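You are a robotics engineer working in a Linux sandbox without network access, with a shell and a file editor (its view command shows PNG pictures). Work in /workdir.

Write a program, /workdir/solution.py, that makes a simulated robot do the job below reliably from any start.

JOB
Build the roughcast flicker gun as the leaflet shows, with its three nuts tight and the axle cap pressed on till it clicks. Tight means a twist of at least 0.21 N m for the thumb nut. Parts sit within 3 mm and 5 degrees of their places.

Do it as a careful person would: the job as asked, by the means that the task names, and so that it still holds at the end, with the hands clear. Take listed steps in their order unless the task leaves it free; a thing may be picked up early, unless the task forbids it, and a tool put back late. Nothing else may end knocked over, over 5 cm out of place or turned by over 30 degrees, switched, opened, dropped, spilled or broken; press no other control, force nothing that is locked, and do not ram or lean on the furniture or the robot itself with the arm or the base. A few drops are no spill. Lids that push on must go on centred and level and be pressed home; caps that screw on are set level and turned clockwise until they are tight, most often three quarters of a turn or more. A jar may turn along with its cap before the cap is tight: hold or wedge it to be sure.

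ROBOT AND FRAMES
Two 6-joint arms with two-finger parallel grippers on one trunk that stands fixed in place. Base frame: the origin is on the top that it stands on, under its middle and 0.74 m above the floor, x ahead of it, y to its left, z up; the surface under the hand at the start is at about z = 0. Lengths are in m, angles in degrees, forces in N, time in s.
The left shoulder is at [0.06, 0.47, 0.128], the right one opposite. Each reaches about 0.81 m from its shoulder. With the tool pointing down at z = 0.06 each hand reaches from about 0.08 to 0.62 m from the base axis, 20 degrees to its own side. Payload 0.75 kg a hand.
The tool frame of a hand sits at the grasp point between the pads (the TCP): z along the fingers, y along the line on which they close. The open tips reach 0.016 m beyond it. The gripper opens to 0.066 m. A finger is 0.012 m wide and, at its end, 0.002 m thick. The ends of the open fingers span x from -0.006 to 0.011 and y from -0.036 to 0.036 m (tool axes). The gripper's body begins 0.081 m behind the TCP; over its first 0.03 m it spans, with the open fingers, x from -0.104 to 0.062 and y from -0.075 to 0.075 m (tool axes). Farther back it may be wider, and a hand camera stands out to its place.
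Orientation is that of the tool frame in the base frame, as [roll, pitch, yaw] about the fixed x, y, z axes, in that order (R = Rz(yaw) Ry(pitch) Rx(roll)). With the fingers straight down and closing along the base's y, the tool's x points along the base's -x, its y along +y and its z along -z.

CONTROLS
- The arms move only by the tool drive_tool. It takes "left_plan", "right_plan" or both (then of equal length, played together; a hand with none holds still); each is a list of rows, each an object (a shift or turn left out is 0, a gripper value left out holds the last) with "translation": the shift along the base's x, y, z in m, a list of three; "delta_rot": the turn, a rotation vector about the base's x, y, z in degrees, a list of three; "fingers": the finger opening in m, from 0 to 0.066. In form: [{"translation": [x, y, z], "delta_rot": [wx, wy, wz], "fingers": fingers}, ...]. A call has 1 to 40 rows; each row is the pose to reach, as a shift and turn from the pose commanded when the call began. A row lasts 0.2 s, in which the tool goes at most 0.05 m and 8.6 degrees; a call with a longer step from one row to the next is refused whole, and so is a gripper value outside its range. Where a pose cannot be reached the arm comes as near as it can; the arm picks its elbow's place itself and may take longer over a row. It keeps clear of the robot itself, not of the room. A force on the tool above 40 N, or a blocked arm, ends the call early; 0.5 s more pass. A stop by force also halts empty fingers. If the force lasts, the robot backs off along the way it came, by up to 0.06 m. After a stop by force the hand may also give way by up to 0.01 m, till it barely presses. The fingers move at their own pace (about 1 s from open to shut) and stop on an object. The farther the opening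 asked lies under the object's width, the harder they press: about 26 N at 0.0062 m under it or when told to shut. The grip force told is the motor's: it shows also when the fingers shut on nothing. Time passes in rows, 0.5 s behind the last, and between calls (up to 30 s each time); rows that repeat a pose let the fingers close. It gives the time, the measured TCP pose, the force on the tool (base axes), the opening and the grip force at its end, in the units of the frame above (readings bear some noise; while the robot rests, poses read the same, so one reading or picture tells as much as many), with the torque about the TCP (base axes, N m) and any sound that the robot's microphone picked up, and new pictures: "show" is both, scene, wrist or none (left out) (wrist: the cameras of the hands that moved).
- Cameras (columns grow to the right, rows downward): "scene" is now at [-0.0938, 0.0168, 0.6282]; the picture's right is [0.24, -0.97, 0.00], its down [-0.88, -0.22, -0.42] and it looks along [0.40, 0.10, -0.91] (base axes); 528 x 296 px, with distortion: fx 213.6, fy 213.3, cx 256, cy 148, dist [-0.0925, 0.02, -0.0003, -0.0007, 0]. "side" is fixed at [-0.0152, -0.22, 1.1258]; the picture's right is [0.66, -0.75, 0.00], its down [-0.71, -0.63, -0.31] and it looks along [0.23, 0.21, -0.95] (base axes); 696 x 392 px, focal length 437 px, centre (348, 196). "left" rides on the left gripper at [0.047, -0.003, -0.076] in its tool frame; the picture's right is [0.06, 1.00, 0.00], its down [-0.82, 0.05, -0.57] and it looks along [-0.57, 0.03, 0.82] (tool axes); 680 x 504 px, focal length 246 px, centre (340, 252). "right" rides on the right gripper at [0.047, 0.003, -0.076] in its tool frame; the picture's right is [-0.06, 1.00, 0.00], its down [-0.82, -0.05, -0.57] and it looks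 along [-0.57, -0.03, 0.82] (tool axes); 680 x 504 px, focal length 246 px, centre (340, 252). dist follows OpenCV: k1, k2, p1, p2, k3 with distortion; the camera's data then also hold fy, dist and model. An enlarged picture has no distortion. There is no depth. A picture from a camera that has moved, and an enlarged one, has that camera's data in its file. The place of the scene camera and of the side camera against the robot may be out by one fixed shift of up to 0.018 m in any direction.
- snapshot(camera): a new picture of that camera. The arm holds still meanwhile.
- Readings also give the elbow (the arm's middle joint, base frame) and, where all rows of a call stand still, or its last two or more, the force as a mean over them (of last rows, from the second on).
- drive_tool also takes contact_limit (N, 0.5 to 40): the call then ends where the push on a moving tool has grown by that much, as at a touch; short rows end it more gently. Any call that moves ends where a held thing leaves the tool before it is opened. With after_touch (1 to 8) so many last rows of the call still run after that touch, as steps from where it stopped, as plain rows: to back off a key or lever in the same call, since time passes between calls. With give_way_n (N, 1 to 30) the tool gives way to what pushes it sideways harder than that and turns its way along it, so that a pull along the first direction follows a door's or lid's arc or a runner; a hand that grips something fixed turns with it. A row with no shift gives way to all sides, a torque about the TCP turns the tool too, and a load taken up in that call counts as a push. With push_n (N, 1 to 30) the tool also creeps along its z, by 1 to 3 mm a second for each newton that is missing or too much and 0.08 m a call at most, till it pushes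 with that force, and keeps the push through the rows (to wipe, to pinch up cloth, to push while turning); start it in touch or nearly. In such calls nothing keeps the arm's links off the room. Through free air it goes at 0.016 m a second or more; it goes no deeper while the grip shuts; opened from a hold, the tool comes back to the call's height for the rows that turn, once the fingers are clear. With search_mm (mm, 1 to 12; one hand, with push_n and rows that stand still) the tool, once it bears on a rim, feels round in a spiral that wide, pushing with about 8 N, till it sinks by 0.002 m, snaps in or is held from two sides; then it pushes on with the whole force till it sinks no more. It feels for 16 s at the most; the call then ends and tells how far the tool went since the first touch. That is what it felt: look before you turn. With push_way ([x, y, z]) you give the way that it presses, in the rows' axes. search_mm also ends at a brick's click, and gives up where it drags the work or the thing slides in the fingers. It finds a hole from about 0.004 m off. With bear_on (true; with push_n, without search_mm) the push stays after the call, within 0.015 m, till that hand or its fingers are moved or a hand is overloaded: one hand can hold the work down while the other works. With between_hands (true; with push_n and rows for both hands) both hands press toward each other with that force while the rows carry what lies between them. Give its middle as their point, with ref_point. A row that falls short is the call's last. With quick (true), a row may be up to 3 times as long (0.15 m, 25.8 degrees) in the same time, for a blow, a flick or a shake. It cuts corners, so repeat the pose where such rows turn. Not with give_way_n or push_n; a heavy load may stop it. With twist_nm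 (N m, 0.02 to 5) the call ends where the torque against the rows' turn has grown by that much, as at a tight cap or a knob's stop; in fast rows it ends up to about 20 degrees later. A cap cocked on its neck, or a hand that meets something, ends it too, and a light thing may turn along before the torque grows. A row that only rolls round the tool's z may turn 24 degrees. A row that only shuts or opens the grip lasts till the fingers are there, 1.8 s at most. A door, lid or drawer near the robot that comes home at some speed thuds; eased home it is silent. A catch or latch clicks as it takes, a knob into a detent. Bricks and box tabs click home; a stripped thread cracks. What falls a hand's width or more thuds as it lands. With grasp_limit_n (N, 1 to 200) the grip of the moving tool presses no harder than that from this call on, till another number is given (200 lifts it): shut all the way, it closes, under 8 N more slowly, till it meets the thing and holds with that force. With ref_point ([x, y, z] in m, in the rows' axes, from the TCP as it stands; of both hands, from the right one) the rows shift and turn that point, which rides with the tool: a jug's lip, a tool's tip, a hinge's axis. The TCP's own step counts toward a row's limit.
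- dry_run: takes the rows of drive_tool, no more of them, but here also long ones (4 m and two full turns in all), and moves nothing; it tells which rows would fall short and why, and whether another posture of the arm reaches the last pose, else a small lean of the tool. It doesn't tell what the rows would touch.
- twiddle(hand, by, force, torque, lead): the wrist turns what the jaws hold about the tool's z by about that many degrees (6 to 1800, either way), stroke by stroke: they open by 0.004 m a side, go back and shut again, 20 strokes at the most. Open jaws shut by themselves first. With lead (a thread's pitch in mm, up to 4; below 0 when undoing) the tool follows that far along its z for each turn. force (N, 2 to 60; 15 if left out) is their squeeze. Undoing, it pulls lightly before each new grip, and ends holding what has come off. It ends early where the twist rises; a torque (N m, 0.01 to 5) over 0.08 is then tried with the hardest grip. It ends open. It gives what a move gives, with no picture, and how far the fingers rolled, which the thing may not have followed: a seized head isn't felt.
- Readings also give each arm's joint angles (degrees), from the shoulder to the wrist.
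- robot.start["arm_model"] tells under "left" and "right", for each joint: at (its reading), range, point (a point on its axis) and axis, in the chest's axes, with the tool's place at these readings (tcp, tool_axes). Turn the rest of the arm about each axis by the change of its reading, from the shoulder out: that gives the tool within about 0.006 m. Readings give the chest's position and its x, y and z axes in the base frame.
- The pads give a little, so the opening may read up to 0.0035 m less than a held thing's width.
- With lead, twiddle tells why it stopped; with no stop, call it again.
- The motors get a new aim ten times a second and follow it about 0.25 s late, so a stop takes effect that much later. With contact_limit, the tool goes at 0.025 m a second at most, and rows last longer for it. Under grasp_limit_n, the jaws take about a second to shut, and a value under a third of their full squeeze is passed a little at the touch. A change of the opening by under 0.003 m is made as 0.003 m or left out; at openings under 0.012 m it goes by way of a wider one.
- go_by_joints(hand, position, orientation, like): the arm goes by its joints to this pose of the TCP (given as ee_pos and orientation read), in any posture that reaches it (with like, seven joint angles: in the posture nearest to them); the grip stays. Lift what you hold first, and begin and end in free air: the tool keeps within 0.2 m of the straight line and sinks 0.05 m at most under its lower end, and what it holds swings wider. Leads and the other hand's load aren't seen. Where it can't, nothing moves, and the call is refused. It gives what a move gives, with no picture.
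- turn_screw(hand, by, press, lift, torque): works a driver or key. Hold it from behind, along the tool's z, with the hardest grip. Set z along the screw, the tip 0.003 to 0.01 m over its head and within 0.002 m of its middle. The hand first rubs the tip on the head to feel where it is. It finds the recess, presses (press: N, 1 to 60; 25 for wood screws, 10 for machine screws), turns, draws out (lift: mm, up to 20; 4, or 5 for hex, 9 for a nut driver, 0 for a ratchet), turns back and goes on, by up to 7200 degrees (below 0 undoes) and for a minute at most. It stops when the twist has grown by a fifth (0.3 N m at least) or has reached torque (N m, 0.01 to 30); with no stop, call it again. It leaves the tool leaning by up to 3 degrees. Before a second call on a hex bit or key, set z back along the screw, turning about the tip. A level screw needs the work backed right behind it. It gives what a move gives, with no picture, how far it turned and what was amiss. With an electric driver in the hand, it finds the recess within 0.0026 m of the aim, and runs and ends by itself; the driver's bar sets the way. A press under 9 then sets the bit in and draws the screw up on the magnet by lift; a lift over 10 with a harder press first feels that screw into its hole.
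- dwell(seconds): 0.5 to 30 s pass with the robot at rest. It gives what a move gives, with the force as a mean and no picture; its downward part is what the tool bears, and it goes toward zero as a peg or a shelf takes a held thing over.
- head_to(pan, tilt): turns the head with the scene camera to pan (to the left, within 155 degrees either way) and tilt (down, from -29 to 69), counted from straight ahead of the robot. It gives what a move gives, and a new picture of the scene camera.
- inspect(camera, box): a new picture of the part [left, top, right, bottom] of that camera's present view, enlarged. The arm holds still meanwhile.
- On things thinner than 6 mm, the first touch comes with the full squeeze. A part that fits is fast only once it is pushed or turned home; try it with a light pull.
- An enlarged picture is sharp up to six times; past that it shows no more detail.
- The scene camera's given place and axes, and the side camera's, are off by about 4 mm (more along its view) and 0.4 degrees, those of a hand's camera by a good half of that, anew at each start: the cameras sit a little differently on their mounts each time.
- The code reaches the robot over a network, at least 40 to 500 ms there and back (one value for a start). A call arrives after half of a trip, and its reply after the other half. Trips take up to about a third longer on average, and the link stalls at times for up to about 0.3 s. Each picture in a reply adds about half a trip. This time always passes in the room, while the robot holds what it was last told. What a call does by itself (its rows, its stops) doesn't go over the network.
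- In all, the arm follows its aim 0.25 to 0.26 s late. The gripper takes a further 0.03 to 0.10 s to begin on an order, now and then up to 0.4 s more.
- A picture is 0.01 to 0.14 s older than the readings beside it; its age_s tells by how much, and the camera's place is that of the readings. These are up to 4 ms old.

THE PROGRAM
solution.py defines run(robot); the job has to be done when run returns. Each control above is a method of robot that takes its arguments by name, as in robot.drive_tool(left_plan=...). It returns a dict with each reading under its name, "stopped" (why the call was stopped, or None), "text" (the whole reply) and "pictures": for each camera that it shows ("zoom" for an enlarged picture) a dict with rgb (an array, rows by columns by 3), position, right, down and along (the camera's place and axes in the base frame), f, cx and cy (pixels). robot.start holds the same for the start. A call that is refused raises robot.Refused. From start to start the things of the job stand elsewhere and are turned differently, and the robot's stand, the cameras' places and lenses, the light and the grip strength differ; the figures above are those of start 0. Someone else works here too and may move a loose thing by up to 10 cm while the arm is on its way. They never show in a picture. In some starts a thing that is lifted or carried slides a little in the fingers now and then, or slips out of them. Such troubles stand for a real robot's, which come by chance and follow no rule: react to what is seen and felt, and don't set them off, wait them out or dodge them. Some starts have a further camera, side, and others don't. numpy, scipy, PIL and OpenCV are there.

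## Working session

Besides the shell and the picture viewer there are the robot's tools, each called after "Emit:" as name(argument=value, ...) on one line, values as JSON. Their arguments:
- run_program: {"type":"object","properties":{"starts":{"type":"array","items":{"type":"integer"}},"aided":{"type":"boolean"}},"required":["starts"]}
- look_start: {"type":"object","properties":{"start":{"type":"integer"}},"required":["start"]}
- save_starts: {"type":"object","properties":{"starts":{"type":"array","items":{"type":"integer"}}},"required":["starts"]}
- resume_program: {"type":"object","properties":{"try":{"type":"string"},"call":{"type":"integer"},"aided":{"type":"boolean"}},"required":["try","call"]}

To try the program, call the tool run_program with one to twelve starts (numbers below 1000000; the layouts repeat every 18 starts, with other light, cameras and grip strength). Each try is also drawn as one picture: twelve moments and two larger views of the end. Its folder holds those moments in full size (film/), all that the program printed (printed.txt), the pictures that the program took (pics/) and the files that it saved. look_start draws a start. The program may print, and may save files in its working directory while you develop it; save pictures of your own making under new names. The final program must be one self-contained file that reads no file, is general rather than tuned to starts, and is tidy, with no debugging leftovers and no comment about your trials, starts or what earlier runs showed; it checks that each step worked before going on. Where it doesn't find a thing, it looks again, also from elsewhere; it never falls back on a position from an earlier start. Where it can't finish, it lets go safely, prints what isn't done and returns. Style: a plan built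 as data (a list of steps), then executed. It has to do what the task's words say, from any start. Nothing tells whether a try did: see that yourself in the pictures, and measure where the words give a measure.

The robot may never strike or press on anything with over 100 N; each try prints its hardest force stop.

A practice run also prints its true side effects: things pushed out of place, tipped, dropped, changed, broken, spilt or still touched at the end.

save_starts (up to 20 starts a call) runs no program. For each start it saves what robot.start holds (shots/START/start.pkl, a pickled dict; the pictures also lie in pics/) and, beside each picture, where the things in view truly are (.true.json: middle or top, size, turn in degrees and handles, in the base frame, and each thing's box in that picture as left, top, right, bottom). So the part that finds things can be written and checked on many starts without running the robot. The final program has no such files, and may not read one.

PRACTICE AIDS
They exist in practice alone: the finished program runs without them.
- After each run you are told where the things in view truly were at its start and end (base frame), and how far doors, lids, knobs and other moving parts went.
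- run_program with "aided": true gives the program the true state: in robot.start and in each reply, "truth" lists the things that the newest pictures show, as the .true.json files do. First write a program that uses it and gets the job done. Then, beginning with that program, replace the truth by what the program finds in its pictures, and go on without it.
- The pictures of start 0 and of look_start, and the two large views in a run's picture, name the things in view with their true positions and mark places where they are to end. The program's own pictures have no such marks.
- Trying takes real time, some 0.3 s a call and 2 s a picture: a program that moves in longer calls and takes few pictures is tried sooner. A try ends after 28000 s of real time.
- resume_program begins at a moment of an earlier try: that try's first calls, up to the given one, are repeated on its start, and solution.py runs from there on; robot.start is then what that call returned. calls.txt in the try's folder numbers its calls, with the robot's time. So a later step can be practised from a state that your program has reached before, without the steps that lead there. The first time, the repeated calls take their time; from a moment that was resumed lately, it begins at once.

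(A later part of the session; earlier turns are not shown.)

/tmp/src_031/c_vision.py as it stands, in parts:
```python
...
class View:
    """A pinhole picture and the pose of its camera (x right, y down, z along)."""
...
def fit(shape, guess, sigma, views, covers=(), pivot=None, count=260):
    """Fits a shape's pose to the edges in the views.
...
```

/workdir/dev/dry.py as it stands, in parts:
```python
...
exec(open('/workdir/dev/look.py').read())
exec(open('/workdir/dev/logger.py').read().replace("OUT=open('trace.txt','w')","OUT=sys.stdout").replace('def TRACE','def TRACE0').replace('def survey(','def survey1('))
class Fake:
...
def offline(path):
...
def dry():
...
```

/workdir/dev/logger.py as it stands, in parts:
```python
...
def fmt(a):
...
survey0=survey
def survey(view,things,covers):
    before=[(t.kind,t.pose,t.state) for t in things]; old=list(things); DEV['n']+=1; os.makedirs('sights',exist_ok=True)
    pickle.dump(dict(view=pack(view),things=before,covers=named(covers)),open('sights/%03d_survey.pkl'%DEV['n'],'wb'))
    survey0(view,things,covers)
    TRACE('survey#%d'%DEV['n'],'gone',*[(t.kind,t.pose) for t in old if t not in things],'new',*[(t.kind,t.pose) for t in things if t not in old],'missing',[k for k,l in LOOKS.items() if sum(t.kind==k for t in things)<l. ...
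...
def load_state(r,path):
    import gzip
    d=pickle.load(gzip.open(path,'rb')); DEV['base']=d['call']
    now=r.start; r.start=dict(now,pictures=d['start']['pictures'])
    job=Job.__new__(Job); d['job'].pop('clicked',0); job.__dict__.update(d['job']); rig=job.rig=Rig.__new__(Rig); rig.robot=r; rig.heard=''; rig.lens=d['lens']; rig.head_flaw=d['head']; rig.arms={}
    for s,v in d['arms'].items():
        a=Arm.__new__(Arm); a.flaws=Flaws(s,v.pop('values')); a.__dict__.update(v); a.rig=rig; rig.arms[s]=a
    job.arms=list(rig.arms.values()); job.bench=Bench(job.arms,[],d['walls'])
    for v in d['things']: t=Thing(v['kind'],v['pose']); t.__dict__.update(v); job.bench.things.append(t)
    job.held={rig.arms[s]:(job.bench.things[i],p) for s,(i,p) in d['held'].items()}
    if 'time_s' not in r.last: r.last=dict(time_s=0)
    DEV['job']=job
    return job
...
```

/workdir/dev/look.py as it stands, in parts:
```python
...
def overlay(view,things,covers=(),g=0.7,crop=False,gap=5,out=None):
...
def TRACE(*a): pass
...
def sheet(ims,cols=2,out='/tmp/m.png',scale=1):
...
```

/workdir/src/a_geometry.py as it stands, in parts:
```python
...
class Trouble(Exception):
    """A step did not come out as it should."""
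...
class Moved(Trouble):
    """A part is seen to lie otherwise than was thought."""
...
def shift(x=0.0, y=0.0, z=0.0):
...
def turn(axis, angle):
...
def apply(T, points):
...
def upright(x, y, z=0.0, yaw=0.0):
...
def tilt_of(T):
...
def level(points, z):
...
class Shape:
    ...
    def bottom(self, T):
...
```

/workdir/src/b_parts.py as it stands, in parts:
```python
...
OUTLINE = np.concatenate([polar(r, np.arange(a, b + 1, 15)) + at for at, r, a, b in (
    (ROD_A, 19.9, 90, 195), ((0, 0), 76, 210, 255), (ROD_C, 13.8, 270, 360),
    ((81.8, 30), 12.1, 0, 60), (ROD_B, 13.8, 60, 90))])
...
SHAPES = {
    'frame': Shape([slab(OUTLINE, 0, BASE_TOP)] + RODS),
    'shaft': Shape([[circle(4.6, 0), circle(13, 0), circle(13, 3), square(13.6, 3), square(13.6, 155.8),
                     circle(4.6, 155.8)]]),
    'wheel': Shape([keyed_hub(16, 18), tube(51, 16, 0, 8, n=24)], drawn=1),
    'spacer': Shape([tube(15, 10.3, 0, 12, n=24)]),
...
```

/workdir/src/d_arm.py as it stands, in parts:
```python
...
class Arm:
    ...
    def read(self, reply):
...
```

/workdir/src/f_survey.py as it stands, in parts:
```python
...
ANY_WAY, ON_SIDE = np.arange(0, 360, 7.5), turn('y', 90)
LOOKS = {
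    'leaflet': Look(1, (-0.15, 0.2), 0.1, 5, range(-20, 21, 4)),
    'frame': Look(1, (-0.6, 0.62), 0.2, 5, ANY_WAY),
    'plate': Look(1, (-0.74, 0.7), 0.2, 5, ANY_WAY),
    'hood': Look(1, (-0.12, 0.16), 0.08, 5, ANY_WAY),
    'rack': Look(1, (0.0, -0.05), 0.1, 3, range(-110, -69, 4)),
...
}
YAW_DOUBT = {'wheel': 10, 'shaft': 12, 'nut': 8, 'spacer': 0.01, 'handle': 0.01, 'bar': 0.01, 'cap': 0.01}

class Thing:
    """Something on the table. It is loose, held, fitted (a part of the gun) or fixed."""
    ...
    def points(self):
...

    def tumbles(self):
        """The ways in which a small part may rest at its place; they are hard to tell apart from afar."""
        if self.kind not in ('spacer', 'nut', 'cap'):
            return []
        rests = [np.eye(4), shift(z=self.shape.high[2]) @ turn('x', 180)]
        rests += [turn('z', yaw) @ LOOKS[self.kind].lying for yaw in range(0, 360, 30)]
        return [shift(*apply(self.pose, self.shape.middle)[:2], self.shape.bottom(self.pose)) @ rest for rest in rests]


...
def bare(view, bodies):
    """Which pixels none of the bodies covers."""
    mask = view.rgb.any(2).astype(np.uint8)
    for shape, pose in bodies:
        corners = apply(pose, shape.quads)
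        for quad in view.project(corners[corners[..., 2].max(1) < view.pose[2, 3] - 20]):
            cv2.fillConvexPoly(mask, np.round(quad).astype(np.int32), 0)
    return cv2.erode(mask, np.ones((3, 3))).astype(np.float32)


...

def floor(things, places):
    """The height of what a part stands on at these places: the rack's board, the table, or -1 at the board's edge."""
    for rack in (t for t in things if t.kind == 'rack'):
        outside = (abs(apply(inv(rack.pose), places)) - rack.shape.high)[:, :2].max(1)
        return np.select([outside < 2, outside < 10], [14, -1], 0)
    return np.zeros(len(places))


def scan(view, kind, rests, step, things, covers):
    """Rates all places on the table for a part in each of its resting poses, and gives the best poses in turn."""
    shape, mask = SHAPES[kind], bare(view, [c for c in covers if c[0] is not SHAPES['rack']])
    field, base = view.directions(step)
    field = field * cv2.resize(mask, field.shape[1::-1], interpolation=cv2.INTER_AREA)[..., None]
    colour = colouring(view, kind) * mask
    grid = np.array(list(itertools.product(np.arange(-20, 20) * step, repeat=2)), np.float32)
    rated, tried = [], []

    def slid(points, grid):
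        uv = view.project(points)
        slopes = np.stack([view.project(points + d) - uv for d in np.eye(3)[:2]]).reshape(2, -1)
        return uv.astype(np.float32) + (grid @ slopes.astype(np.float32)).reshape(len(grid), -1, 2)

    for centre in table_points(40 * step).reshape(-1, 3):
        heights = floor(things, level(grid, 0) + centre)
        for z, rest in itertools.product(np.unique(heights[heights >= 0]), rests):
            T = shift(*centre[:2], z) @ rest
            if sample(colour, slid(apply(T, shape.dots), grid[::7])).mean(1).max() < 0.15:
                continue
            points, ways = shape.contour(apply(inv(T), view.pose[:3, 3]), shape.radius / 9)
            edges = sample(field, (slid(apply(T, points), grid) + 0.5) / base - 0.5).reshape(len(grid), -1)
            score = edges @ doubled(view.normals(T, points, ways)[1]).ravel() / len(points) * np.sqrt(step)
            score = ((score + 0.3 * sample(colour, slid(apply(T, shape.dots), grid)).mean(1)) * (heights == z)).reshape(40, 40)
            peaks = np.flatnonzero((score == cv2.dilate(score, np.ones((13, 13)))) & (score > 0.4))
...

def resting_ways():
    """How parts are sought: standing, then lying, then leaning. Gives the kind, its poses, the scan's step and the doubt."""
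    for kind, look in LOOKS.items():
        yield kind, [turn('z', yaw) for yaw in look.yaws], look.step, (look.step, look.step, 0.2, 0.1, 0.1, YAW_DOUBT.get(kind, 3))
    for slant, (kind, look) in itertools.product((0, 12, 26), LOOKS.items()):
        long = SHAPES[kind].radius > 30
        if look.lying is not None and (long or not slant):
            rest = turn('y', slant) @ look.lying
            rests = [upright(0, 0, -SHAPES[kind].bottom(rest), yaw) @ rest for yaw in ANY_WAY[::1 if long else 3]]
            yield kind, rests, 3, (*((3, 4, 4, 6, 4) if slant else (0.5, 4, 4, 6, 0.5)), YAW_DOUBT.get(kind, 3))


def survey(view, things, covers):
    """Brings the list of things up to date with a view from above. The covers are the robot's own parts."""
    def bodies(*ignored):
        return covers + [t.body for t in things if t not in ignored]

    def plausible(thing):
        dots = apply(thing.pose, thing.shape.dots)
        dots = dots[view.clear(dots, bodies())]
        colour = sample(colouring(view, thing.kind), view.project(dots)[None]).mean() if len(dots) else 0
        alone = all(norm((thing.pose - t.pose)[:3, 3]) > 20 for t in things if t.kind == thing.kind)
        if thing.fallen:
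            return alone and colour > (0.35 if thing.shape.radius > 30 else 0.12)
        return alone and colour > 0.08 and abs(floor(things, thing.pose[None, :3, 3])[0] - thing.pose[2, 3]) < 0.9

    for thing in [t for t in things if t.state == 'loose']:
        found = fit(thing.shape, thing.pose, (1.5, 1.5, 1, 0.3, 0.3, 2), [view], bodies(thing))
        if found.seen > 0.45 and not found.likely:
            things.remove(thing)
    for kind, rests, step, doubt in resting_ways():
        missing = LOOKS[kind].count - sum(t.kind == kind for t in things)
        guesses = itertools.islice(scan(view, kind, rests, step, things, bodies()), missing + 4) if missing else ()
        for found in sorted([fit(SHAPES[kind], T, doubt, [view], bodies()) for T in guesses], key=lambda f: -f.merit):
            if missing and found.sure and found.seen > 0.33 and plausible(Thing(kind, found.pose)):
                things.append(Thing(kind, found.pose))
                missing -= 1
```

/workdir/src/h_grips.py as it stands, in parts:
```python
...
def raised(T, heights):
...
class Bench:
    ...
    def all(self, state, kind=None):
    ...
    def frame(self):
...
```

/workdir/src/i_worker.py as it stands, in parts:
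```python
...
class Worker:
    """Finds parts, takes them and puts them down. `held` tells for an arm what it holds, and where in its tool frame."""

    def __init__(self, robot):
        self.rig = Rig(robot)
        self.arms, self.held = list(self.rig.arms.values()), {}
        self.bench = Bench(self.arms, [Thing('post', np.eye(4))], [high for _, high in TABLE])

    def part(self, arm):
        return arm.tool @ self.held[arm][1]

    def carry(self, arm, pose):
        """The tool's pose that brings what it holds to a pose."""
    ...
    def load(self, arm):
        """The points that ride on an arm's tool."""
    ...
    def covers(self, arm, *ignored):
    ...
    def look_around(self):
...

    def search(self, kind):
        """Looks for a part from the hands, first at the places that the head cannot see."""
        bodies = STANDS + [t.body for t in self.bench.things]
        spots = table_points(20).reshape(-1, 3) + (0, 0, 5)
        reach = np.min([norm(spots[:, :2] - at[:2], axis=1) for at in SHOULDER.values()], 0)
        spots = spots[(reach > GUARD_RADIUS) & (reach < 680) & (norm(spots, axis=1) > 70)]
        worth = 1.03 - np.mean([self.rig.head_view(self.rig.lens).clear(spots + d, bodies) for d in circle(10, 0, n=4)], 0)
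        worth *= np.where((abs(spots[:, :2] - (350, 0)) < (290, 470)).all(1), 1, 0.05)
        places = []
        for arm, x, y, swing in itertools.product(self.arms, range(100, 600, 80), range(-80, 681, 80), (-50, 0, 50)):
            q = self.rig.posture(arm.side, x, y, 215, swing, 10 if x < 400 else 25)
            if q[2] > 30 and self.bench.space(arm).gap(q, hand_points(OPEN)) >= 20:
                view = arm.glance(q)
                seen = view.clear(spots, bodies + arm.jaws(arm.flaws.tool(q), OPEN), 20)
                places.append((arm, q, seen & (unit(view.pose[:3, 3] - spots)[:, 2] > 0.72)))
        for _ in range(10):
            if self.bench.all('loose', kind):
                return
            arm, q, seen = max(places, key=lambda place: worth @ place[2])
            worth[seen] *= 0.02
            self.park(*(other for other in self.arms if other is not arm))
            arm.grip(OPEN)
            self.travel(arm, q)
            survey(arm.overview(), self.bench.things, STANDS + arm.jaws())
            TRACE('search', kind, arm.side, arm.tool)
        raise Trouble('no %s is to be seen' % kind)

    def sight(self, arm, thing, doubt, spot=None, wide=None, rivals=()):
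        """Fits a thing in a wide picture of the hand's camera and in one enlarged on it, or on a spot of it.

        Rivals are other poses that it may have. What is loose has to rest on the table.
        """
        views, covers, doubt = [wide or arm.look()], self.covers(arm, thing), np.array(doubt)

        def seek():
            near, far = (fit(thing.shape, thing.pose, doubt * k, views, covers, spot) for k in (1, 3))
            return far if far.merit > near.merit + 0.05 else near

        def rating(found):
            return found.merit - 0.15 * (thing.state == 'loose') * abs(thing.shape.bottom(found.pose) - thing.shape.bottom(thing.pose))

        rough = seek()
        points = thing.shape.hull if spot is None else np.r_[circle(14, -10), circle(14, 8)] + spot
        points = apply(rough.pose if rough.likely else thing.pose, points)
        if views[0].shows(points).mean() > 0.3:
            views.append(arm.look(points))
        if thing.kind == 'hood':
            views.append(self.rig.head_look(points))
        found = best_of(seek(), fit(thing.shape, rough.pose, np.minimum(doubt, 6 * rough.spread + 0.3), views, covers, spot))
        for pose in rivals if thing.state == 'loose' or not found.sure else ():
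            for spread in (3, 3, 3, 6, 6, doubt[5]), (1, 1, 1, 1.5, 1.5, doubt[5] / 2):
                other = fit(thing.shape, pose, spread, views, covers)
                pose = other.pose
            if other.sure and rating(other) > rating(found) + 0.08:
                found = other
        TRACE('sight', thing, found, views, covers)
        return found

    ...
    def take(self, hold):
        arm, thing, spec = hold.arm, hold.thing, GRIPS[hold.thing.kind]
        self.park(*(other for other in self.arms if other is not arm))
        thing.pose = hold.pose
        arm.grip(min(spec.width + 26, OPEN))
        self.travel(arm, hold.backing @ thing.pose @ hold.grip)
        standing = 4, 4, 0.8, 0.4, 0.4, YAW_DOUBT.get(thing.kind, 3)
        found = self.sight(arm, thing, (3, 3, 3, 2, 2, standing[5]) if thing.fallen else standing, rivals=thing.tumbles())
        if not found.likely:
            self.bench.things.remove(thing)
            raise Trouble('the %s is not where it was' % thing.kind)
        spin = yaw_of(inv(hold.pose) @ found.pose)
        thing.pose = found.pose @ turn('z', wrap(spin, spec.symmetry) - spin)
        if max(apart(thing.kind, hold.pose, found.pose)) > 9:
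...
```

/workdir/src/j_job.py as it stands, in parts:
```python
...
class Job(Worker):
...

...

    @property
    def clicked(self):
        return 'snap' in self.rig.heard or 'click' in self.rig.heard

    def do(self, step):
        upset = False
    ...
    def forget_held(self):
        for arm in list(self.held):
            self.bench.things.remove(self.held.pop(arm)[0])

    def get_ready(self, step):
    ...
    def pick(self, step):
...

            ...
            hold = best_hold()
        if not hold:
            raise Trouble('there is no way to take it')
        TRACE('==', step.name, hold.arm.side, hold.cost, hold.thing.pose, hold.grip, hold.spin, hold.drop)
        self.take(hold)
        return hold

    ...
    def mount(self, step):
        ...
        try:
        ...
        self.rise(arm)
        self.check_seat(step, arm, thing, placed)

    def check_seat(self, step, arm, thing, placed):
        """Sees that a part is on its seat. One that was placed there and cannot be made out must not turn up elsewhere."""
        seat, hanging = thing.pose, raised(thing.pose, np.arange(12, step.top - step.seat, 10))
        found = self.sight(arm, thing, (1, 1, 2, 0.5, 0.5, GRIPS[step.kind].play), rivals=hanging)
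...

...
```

View /tmp/m.png

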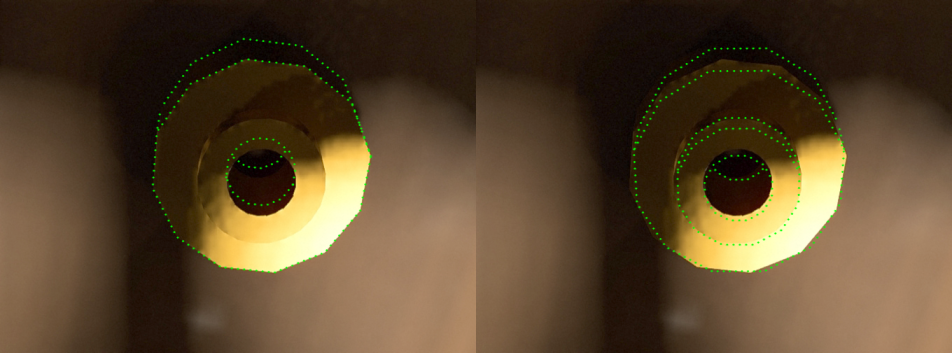

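```bash
cd /workdir && python3 - <<'E'
def rep(a,b):
    global s
    assert s.count(a)==1,a
    s=s.replace(a,b)
p='src/i_worker.py'; s=open(p).read()
a=s.index("        for pose in rivals if thing.state"); b=s.index("        TRACE('sight', thing, found, views, covers)")
s=s[:a]+'''        aside = (apply(found.pose, thing.shape.middle) - apply(thing.pose, thing.shape.middle))[:2] * (loose and found.likely)
        for pose in rivals if loose or not found.sure else ():
            pose, steep = shift(*aside) @ pose, abs(pose[2, :3])
            spread = np.r_[2.5 - 2 * steep, 0.7 + 8 * steep] if loose else np.array((3, 3, 3, 6, 6, doubt[5]))
            other = fit(thing.shape, fit(thing.shape, pose, spread, views, covers).pose, spread / 3, views, covers)
            if (other.sure or loose and other.likely) and rating(other) > rating(found) + 0.08:
                found = other
'''+s[b:]
rep('''np.array(doubt)

        def seek''','''np.array(doubt)
        loose = thing.state == 'loose'

        def seek''')
rep("0.15 * (thing.state == 'loose') * abs","0.15 * loose * abs")
open(p,'w').write(s)
E
cat > /tmp/a.py <<'E'
exec(open('/workdir/dev/look.py').read())
import re
class A:
    def __init__(s,v): s.v=v
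    def look(s,p=None): return s.v[0 if p is None else -1]
def test(run,n):
    d=sight(run,n); t=Thing(d['kind'],d['guess']); w=Worker.__new__(Worker); w.covers=lambda *a:d['covers']
    standing=4,4,0.8,0.4,0.4,YAW_DOUBT.get(t.kind,3); t0=time.time()
    f=w.sight(A(d['views']),t,(3,3,3,2,2,standing[5]) if t.fallen else standing,rivals=t.tumbles())
    return '%s%d:t%.0f/%.0f z%.1f m%.2f'%(t.kind[0],n,tilt_of(d['pose']),tilt_of(f.pose),t.shape.bottom(f.pose),f.merit)
for run in sys.argv[1:]:
    L=open('/workdir/runs/%s/trace.txt'%run).read().split('\n'); o=[]
    for a,b in zip(L,L[1:]):
        m=re.search(r'sight#(\d+) (nut|cap|spacer) ',b)
        if m and (' == ' in a or 'detour' in a): o.append(test(run,int(m[1])))
    print(run[-2:],' '.join(o),flush=True)
E
(python3 /tmp/a.py 039_start5{0,1,2,3} > /tmp/o1 & python3 /tmp/a.py 039_start5{5,6,7,8} > /tmp/o2; wait; cat /tmp/o1 /tmp/o2)
```

```text
50 s18:t0/0 z0.6 m1.67 s30:t0/0 z0.3 m1.65 s48:t0/0 z0.4 m1.62 n98:t0/0 z0.2 m1.41 n101:t0/0 z0.1 m1.21 n109:t0/180 z0.1 m1.02
51 s18:t0/0 z0.2 m1.57 s30:t0/0 z-0.2 m1.67 s42:t0/0 z-0.1 m1.77 n84:t0/0 z0.2 m1.10 n92:t0/0 z0.2 m1.32 n107:t0/0 z0.2 m1.55 n121:t0/0 z0.7 m1.56 c141:t0/0 z-0.1 m1.67 c149:t0/0 z-0.1 m0.98
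52 s17:t0/0 z0.1 m1.61 s29:t0/0 z0.2 m1.49 s41:t0/0 z0.0 m1.58 n105:t0/0 z0.5 m1.06 n113:t0/0 z1.0 m1.58 n128:t0/0 z0.2 m1.50 n142:t0/0 z0.1 m1.28 c173:t0/0 z0.1 m1.34 c181:t180/180 z0.2 m1.41 c182:t180/180 z-0.1 m1.41 c186:t87/87 z-0.4 m1.37 c190:t0/0 z0.2 m0.87
53 s14:t0/0 z0.6 m1.63 s26:t0/0 z0.5 m1.55 s38:t0/0 z0.6 m1.68 n92:t0/0 z0.4 m1.23 n100:t0/0 z0.3 m1.30 n114:t0/0 z0.2 m1.42 n128:t0/0 z0.7 m1.25 c148:t0/0 z0.5 m1.40 c156:t0/0 z0.1 m1.36
55 s18:t0/0 z0.7 m1.62 s30:t0/0 z0.6 m1.52 s42:t0/0 z0.4 m1.56 n92:t0/0 z0.6 m1.33 n100:t0/0 z0.4 m1.24 n115:t0/0 z1.2 m1.58 n132:t0/0 z0.8 m1.34 c152:t0/0 z0.4 m1.05 c160:t0/0 z-0.1 m1.57
56 s22:t0/180 z0.3 m1.54 s30:t0/180 z-0.0 m1.60 s42:t0/0 z0.2 m1.43 s54:t0/0 z0.4 m1.63 n96:t0/0 z0.3 m1.40 n112:t0/0 z0.2 m1.45 n126:t0/0 z0.3 m1.59 c146:t0/0 z0.7 m1.13 c154:t0/0 z0.5 m1.32
57 s26:t0/0 z0.1 m1.52 s38:t0/0 z0.5 m1.72 s53:t0/0 z-0.1 m1.71 n132:t0/0 z0.3 m1.20 n140:t0/0 z0.3 m1.37 n154:t0/0 z0.7 m1.49 n168:t0/0 z0.3 m1.54 c196:t0/0 z0.1 m1.65
58 s22:t0/0 z0.7 m1.63 s30:t0/0 z0.5 m1.63 s45:t0/0 z0.7 m1.64 s57:t0/0 z0.3 m1.59 n104:t0/0 z0.3 m1.37 n119:t0/0 z0.1 m1.62 n133:t0/0 z0.0 m1.40 c153:t0/0 z0.3 m1.25 c161:t0/0 z-0.0 m1.58
```

```bash
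cd /workdir && python3 - <<'E'
p='src/f_survey.py'; s=open(p).read()
a="rests = [np.eye(4), shift(z=self.shape.high[2]) @ turn('x', 180)]"
assert a in s
s=s.replace(a,"rests = [np.eye(4)] + [shift(z=self.shape.high[2]) @ turn('x', 180)] * (self.kind != 'spacer')")
open(p,'w').write(s)
E
grep -h "survey.*bar <\|detour bar" runs/039_start54/trace.txt | tail -n 3 | cut -c1-150; grep -h "bar <\|detour bar\|TROUBLE fl" runs/039_start57/trace.txt | cut -c1-130 | sed -n 3,16p; cat > /tmp/b.py <<'E'
exec(open('/workdir/dev/dry.py').read())
job=offline('/workdir/runs/039_start54/state_crash.pkl'); b=job.bench
bar=b.all('loose','bar')[0]; print(b.walls,fmt(bar.pose),bar.pose[:3,2],bar.shape.bottom(bar.pose),[fmt(t.pose) for t in b.things if t.kind=='rack'])
s,log=pickle.load(open('/workdir/runs/039_start54/log.pkl','rb'))
print([t for l in log[-30:] for t in l[3].get('truth') or [] if 'bar' in t['name']][-1])
d=pickle.load(open(sorted(glob.glob('/workdir/runs/039_start54/sights/*survey.pkl'))[-1],'rb')); x,*r=d['view']; v=View(cv2.imdecode(x,1),*r)
sheet([overlay(v,[bar.body],crop=True)],1,scale=0.6)
E
python3 /tmp/b.py
```

```text
488 817s detour bar inf None
500 817s detour bar inf None
512 817s detour bar inf None
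411 866s sight#72 bar <379.0 460.7 60.9 y-0.2 t0.6> d [ 1.2 -1.   0.   0.1 -0.8 -0. ] m 0.88/0.84 seen 0.97
418 879s sight#74 bar <358.0 -34.5 0.9 y-69.7 t0.4> d [-2.2  3.1 -3.1  0.1 -0.3  0. ] m 0.28/0.11 seen 0.48
435 888s TROUBLE flicker bar the bar is not on its seat
479 981s survey#82 gone new (bar <433.8 309.3 54.6 y91.6 t116.1>) missing []
484 1003s sight#83 bar <417.1 412.3 10.7 y-85.6 t64.3> d [ -6.5 -10.4  -1.6   1.3   0.3  -0. ] m 0.18/0.15 seen 0.90
484 1003s TROUBLE flicker bar the bar is not where it was
583 1223s TROUBLE flicker bar no bar is to be seen
675 1420s survey#110 gone new (bar <405.3 368.8 29.3 y-16.0 t99.3>) missing []
681 1443s sight#111 bar <511.8 339.9 9.8 y142.9 t91.0> d [ 1.5 -1.2 -1.  22.9  9.8 -0.3] m 0.78/0.60 seen 1.00
681 1443s TROUBLE flicker bar the bar has moved
681 1443s detour bar 19.54 (left 10.20 <120.0 -80.0 0.0 y-129.7 t0.0>)
685 1462s sight#112 bar <511.7 340.1 10.0 y143.1 t90.0> d [-0.2 -0.   0.2 -0.2 -1.   0. ] m 0.80/0.70 seen 0.83
691 1470s sight#113 bar <510.9 339.9 60.0 y143.4 t90.6> d [-1.1 -0.1  0.6 -0.3  1.1 -0. ] m 0.82/0.81 seen 0.68
695 1497s sight#114 bar <117.7 -77.1 23.9 y-130.1 t0.4> d [ 0.1  0.1 -0.7 -0.  -0.2 -0. ] m 0.76/0.73 seen 0.65
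[np.int64(705), np.int64(600)] <333.5 471.5 6.8 y74.3 t90.2> [ 0.27  0.96 -0.  ] -0.40995947147090916 ['<334.5 460.0 -0.0 y-90.3 t0.0>']
{'name': 'flicker bar', 'centre': [0.341, 0.525, 0.015], 'size': [0.014, 0.014, 0.111], 'yaw': 158.0, 'tilt': 98, 'foot_top_z': [-0.002, 0.031]}
```

View /tmp/m.png

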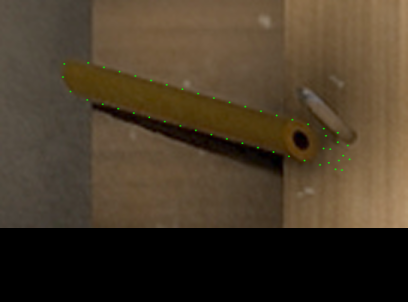

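```bash
cd /workdir && cp -r src /tmp/src_039 && python3 - <<'E'
def rep(a,b):
    global s
    assert s.count(a)==1,a
    s=s.replace(a,b)
p='src/f_survey.py'; s=open(p).read()
rep("YAW_DOUBT = {","""BOARDS = {'rack': ([(-27.5, -100), (27.5, -100), (27.5, 100), (-27.5, 100)], 14), 'frame': (OUTLINE, 4), 'plate': (OUTLINE, 4)}
YAW_DOUBT = {""")
rep('''    """Which pixels none of the bodies covers."""
    mask = view.rgb.any(2).astype(np.uint8)
    for shape, pose in bodies:
        corners = apply(pose, shape.quads)
''','''    """Which pixels none of the bodies covers, save for the boards on which things may rest."""
    mask, flat = view.rgb.any(2).astype(np.uint8), {SHAPES['rack']: np.inf, SHAPES['frame']: 5, SHAPES['plate']: 5}
    for shape, pose in bodies:
        corners = apply(pose, shape.quads[shape.quads[..., 2].max(1) > flat.get(shape, -np.inf)])
''')
a=s.index("def floor("); b=s.index("def scan(")
s=s[:a]+'''def floor(things, places):
    """The height of what a part rests on at these places: a board, the table, or -1 close by a board's edge."""
    heights = np.zeros(len(places))
    for board in sorted((t for t in things if t.kind in BOARDS), key=lambda t: t.pose[2, 3]):
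        outline, top = BOARDS[board.kind]
        sides = ConvexHull(outline).equations
        outside = (apply(inv(board.pose), places)[:, :2] @ sides[:, :2].T + sides[:, 2]).max(1)
        heights = np.select([outside < 1, outside < 9], [board.pose[2, 3] + top, -1], heights)
    return heights


'''+s[b:]
rep("bare(view, [c for c in covers if c[0] is not SHAPES['rack']])","bare(view, covers)")
rep('''        heights = floor(things, level(grid, 0) + centre)
''','''        heights = floor(things, level(grid, 0) + centre).clip(-1 if tilt_of(rests[0]) < 45 else 0)
''')
a=s.index("def resting_ways("); b=s.index("def survey(")
s=s[:a]+'''def resting_ways():
    """How parts are sought: standing, lying, leaning, perched. Gives the kind, its poses, the scan's step and the doubt."""
    for kind, look in LOOKS.items():
        yield kind, [turn('z', yaw) for yaw in look.yaws], look.step, (look.step, look.step, 0.2, 0.1, 0.1)
    for slant, (kind, look) in itertools.product((0, 12, 26), LOOKS.items()):
        long = SHAPES[kind].radius > 30
        if look.lying is not None and (long or not slant):
            rest = turn('y', slant) @ look.lying
            rests = [upright(0, 0, -SHAPES[kind].bottom(rest), yaw) @ rest for yaw in ANY_WAY[::1 if long else 3]]
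            yield kind, rests, 3, (3, 4, 4, 6, 4) if slant else (0.5 + long, 4, 4, 6, 0.5 + long)
    for kind in 'wheel', 'plate', 'hood', 'crank':
        yield kind, [upright(0, 0, 5, yaw) for yaw in LOOKS[kind].yaws], LOOKS[kind].step + 1, (4, 4, 4, 5, 5)


'''+s[b:]
rep('''        if thing.fallen:
            return alone and colour > (0.35 if thing.shape.radius > 30 else 0.12)
        return alone and colour > 0.08 and abs(floor(things, thing.pose[None, :3, 3])[0] - thing.pose[2, 3]) < 0.9
''','''        if thing.askew:
            sunk = (floor(things, thing.points).clip(0) - thing.points[:, 2] > 5).mean()
            return alone and sunk < 0.03 and colour > (0.35 if thing.shape.radius > 30 else 0.12)
        return alone and colour > 0.08 and abs(floor(things, thing.pose[None, :3, 3])[0] - thing.pose[2, 3]) < 0.9
''')
rep('''        for found in sorted([fit(SHAPES[kind], T, doubt, [view], bodies()) for T in guesses], key=lambda f: -f.merit):
''','''        finds = [fit(SHAPES[kind], T, (*doubt, YAW_DOUBT.get(kind, 3)), [view], bodies()) for T in guesses]
        for found in sorted(finds, key=lambda f: -f.merit):
''')
rep("missing + 4)","missing + 5)")
rep('''    def tumbles(self):''','''    @property
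    def askew(self):
        return tilt_of(self.pose) > 1.5

    def tumbles(self):''')
open(p,'w').write(s)
p='src/i_worker.py'; s=open(p).read()
rep("self.arms, self.held = list(self.rig.arms.values()), {}","self.arms, self.held, self.clues = list(self.rig.arms.values()), {}, {}")
rep('''    """Finds parts, takes them and puts them down. `held` tells for an arm what it holds, and where in its tool frame."""''','''    """Finds parts, takes them and puts them down.

    `held` tells for an arm what it holds, and where in its tool frame; `clues` where a kind of part last went missing.
    """''')
rep('''first at the places that the head cannot see."""''','''first near its last place and where the head cannot see."""''')
rep('''        places = []
        for arm, x, y''','''        worth += np.exp(-(norm(spots[:, :2] - self.clues.get(kind, np.inf), axis=1) / 150) ** 2)
        places = []
        for arm, x, y''')
rep('''    def search(self, kind):''','''    def forget(self, thing, pose):
        self.bench.things.remove(thing)
        self.clues[thing.kind] = apply(pose, thing.shape.middle)[:2]

    def search(self, kind):''')
rep('''            self.bench.things.remove(thing)
            raise Trouble('the %s is not where''','''            self.forget(thing, thing.pose)
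            raise Trouble('the %s is not where''')
rep("if thing.fallen else standing,","if thing.askew else standing,")
open(p,'w').write(s)
p='src/j_job.py'; s=open(p).read()
rep('''            self.bench.things.remove(self.held.pop(arm)[0])
''','''            self.forget(self.held[arm][0], self.part(arm))
            del self.held[arm]
''')
rep('''        if not hold:
            raise Trouble('there is no way to take it')
''','''        if not hold:
            self.forget(thing, thing.pose)
            self.search(step.kind)
            raise Moved('there is no way to take it')
''')
rep("        self.check_seat(step, arm, thing, placed)","        self.check_seat(step, arm, hold, placed)")
rep("def check_seat(self, step, arm, thing, placed):","def check_seat(self, step, arm, hold, placed):")
rep('''        seat, hanging = thing.pose, raised(''','''        thing = hold.thing
        seat, hanging = thing.pose, raised(''')
rep('''            self.bench.things.remove(thing)
            self.look_around()
''','''            self.forget(thing, hold.pose)
            self.look_around()
''')
open(p,'w').write(s)
p='dev/logger.py'; s=open(p).read()
rep("d['job'].pop('clicked',0);","d['job'].pop('clicked',0); d['job'].setdefault('clues',{});")
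open(p,'w').write(s)
E
n57=$(grep "survey#" runs/039_start57/trace.txt | awk '$1>=430 && $1<=480' | sed -E 's/.*survey#([0-9]+).*/\1/'); n54=$(grep "survey#.*bar <" runs/039_start54/trace.txt | tail -n 1 | sed -E 's/.*survey#([0-9]+).*/\1/')
(python3 /tmp/col.py $(for n in $n57; do printf "runs/039_start57/sights/%03d_survey.pkl " $n; done) $(printf "runs/039_start54/sights/%03d_survey.pkl" $n54) > /tmp/o1 2>&1 & python3 /tmp/col.py runs/035_start31/sights/001_survey.pkl runs/039_start5[0257]/sights/001_survey.pkl 2>&1 | sed -E 's/ [0-9]\.[0-9]+//g' > /tmp/o2; wait; cat /tmp/o1 /tmp/o2)
```

```text
039_start57/sig 076 7s 
039_start57/sig 078 9s 
039_start57/sig 080 9s 
039_start57/sig 081 8s 
039_start57/sig 082 5s bar<430 351 34 t117> 0.53
039_start54/sig 081 6s 
035_start31/sig 001 55s lea fra pla hoo rac cra whe whe whe whe spa spa spa sha bar nut nut nut cap han<475 551 24 t103>
039_start50/sig 001 45s lea fra pla hoo rac cra whe whe whe whe spa spa spa sha han bar nut nut nut cap
039_start52/sig 001 46s lea fra pla hoo rac cra whe whe whe whe spa spa spa sha han bar nut nut nut cap
039_start55/sig 001 43s lea fra pla hoo rac cra whe whe whe whe spa spa spa sha han bar nut nut nut cap
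039_start57/sig 001 54s lea fra pla hoo rac cra whe whe whe whe spa spa sha han bar nut nut nut cap
```

```bash
cd /workdir; ls; ls src dev; wc -l src/*.py; cat dev/build.py; cat dev/full.py; cat /tmp/col.py
```

```text
dev
pics
runs
shots
solution.py
src
start0
dev:
base0.py
build.py
dims.py
drop.py
dry.py
end.py
full.py
lg.py
logger.py
look.py
meas.py
mont.py
nuts.py
old_job.txt
ortho.py
reg004.pkl
reg5.py
sets.py
show.py
slips.py
steps.py
t.sh
tr.py
truth.py
views2.pkl

src:
a_geometry.py
b_parts.py
c_vision.py
d_arm.py
e_rig.py
f_survey.py
g_space.py
h_grips.py
i_worker.py
j_job.py
  204 src/a_geometry.py
   62 src/b_parts.py
  278 src/c_vision.py
  260 src/d_arm.py
  113 src/e_rig.py
  174 src/f_survey.py
   72 src/g_space.py
  200 src/h_grips.py
  239 src/i_worker.py
  369 src/j_job.py
 1971 total
# python3 dev/build.py body.py : library + dev logger + test body -> solution.py
import sys,glob
src='\n\n'.join(open(f).read().rstrip('\n')+'\n' for f in sorted(glob.glob('/workdir/src/*.py')))
if len(sys.argv)>1:
    src+='\n\n'+open('/workdir/dev/logger.py').read()+'\n'+open(sys.argv[1]).read()
open('/workdir/solution.py','w').write(src)
compile(src,'solution.py','exec')
def go(r): steps(Job(r))
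exec(open('/workdir/dev/look.py').read())
S=dict(SHAPES,f0=FINGERS[0],f1=FINGERS[1],palm=PALM,limb=LIMB,stand=STAND)
def load(path):
    d=pickle.load(open(path,'rb')); b,*r=d['view']; v=View(cv2.imdecode(b,1),*r)
    things=[]
    for k,T,st in d['things']: t=Thing(k,T); t.state=st; things.append(t)
    return v,things,[(S[k],T) for k,T in d['covers']]
def col(v,t,others):
    look=LOOKS[t.kind]; P=apply(t.pose,t.shape.dots); P=P[v.clear(P,others)]
    if not len(P): return -1
    return np.exp(-0.5*((sample(tints(v),v.project(P)[None])[0]-look.tint)**2).sum(1)/look.slack**2).mean()
if __name__=='__main__':
  for path in sys.argv[1:]:
    v,things,covers=load(path); old=list(things); t0=time.time(); survey(v,things,covers)
    print(path[5:20],path[-14:-11],'%.0fs'%(time.time()-t0),' '.join('%s%s %.2f'%(t.kind[:3],'<%.0f %.0f %.0f t%.0f>'%(*apply(t.pose,t.shape.middle),tilt_of(t.pose)) if t.fallen else '',col(v,t,covers+[u.body for u in things if u is not t])) for t in things if t not in old))
```

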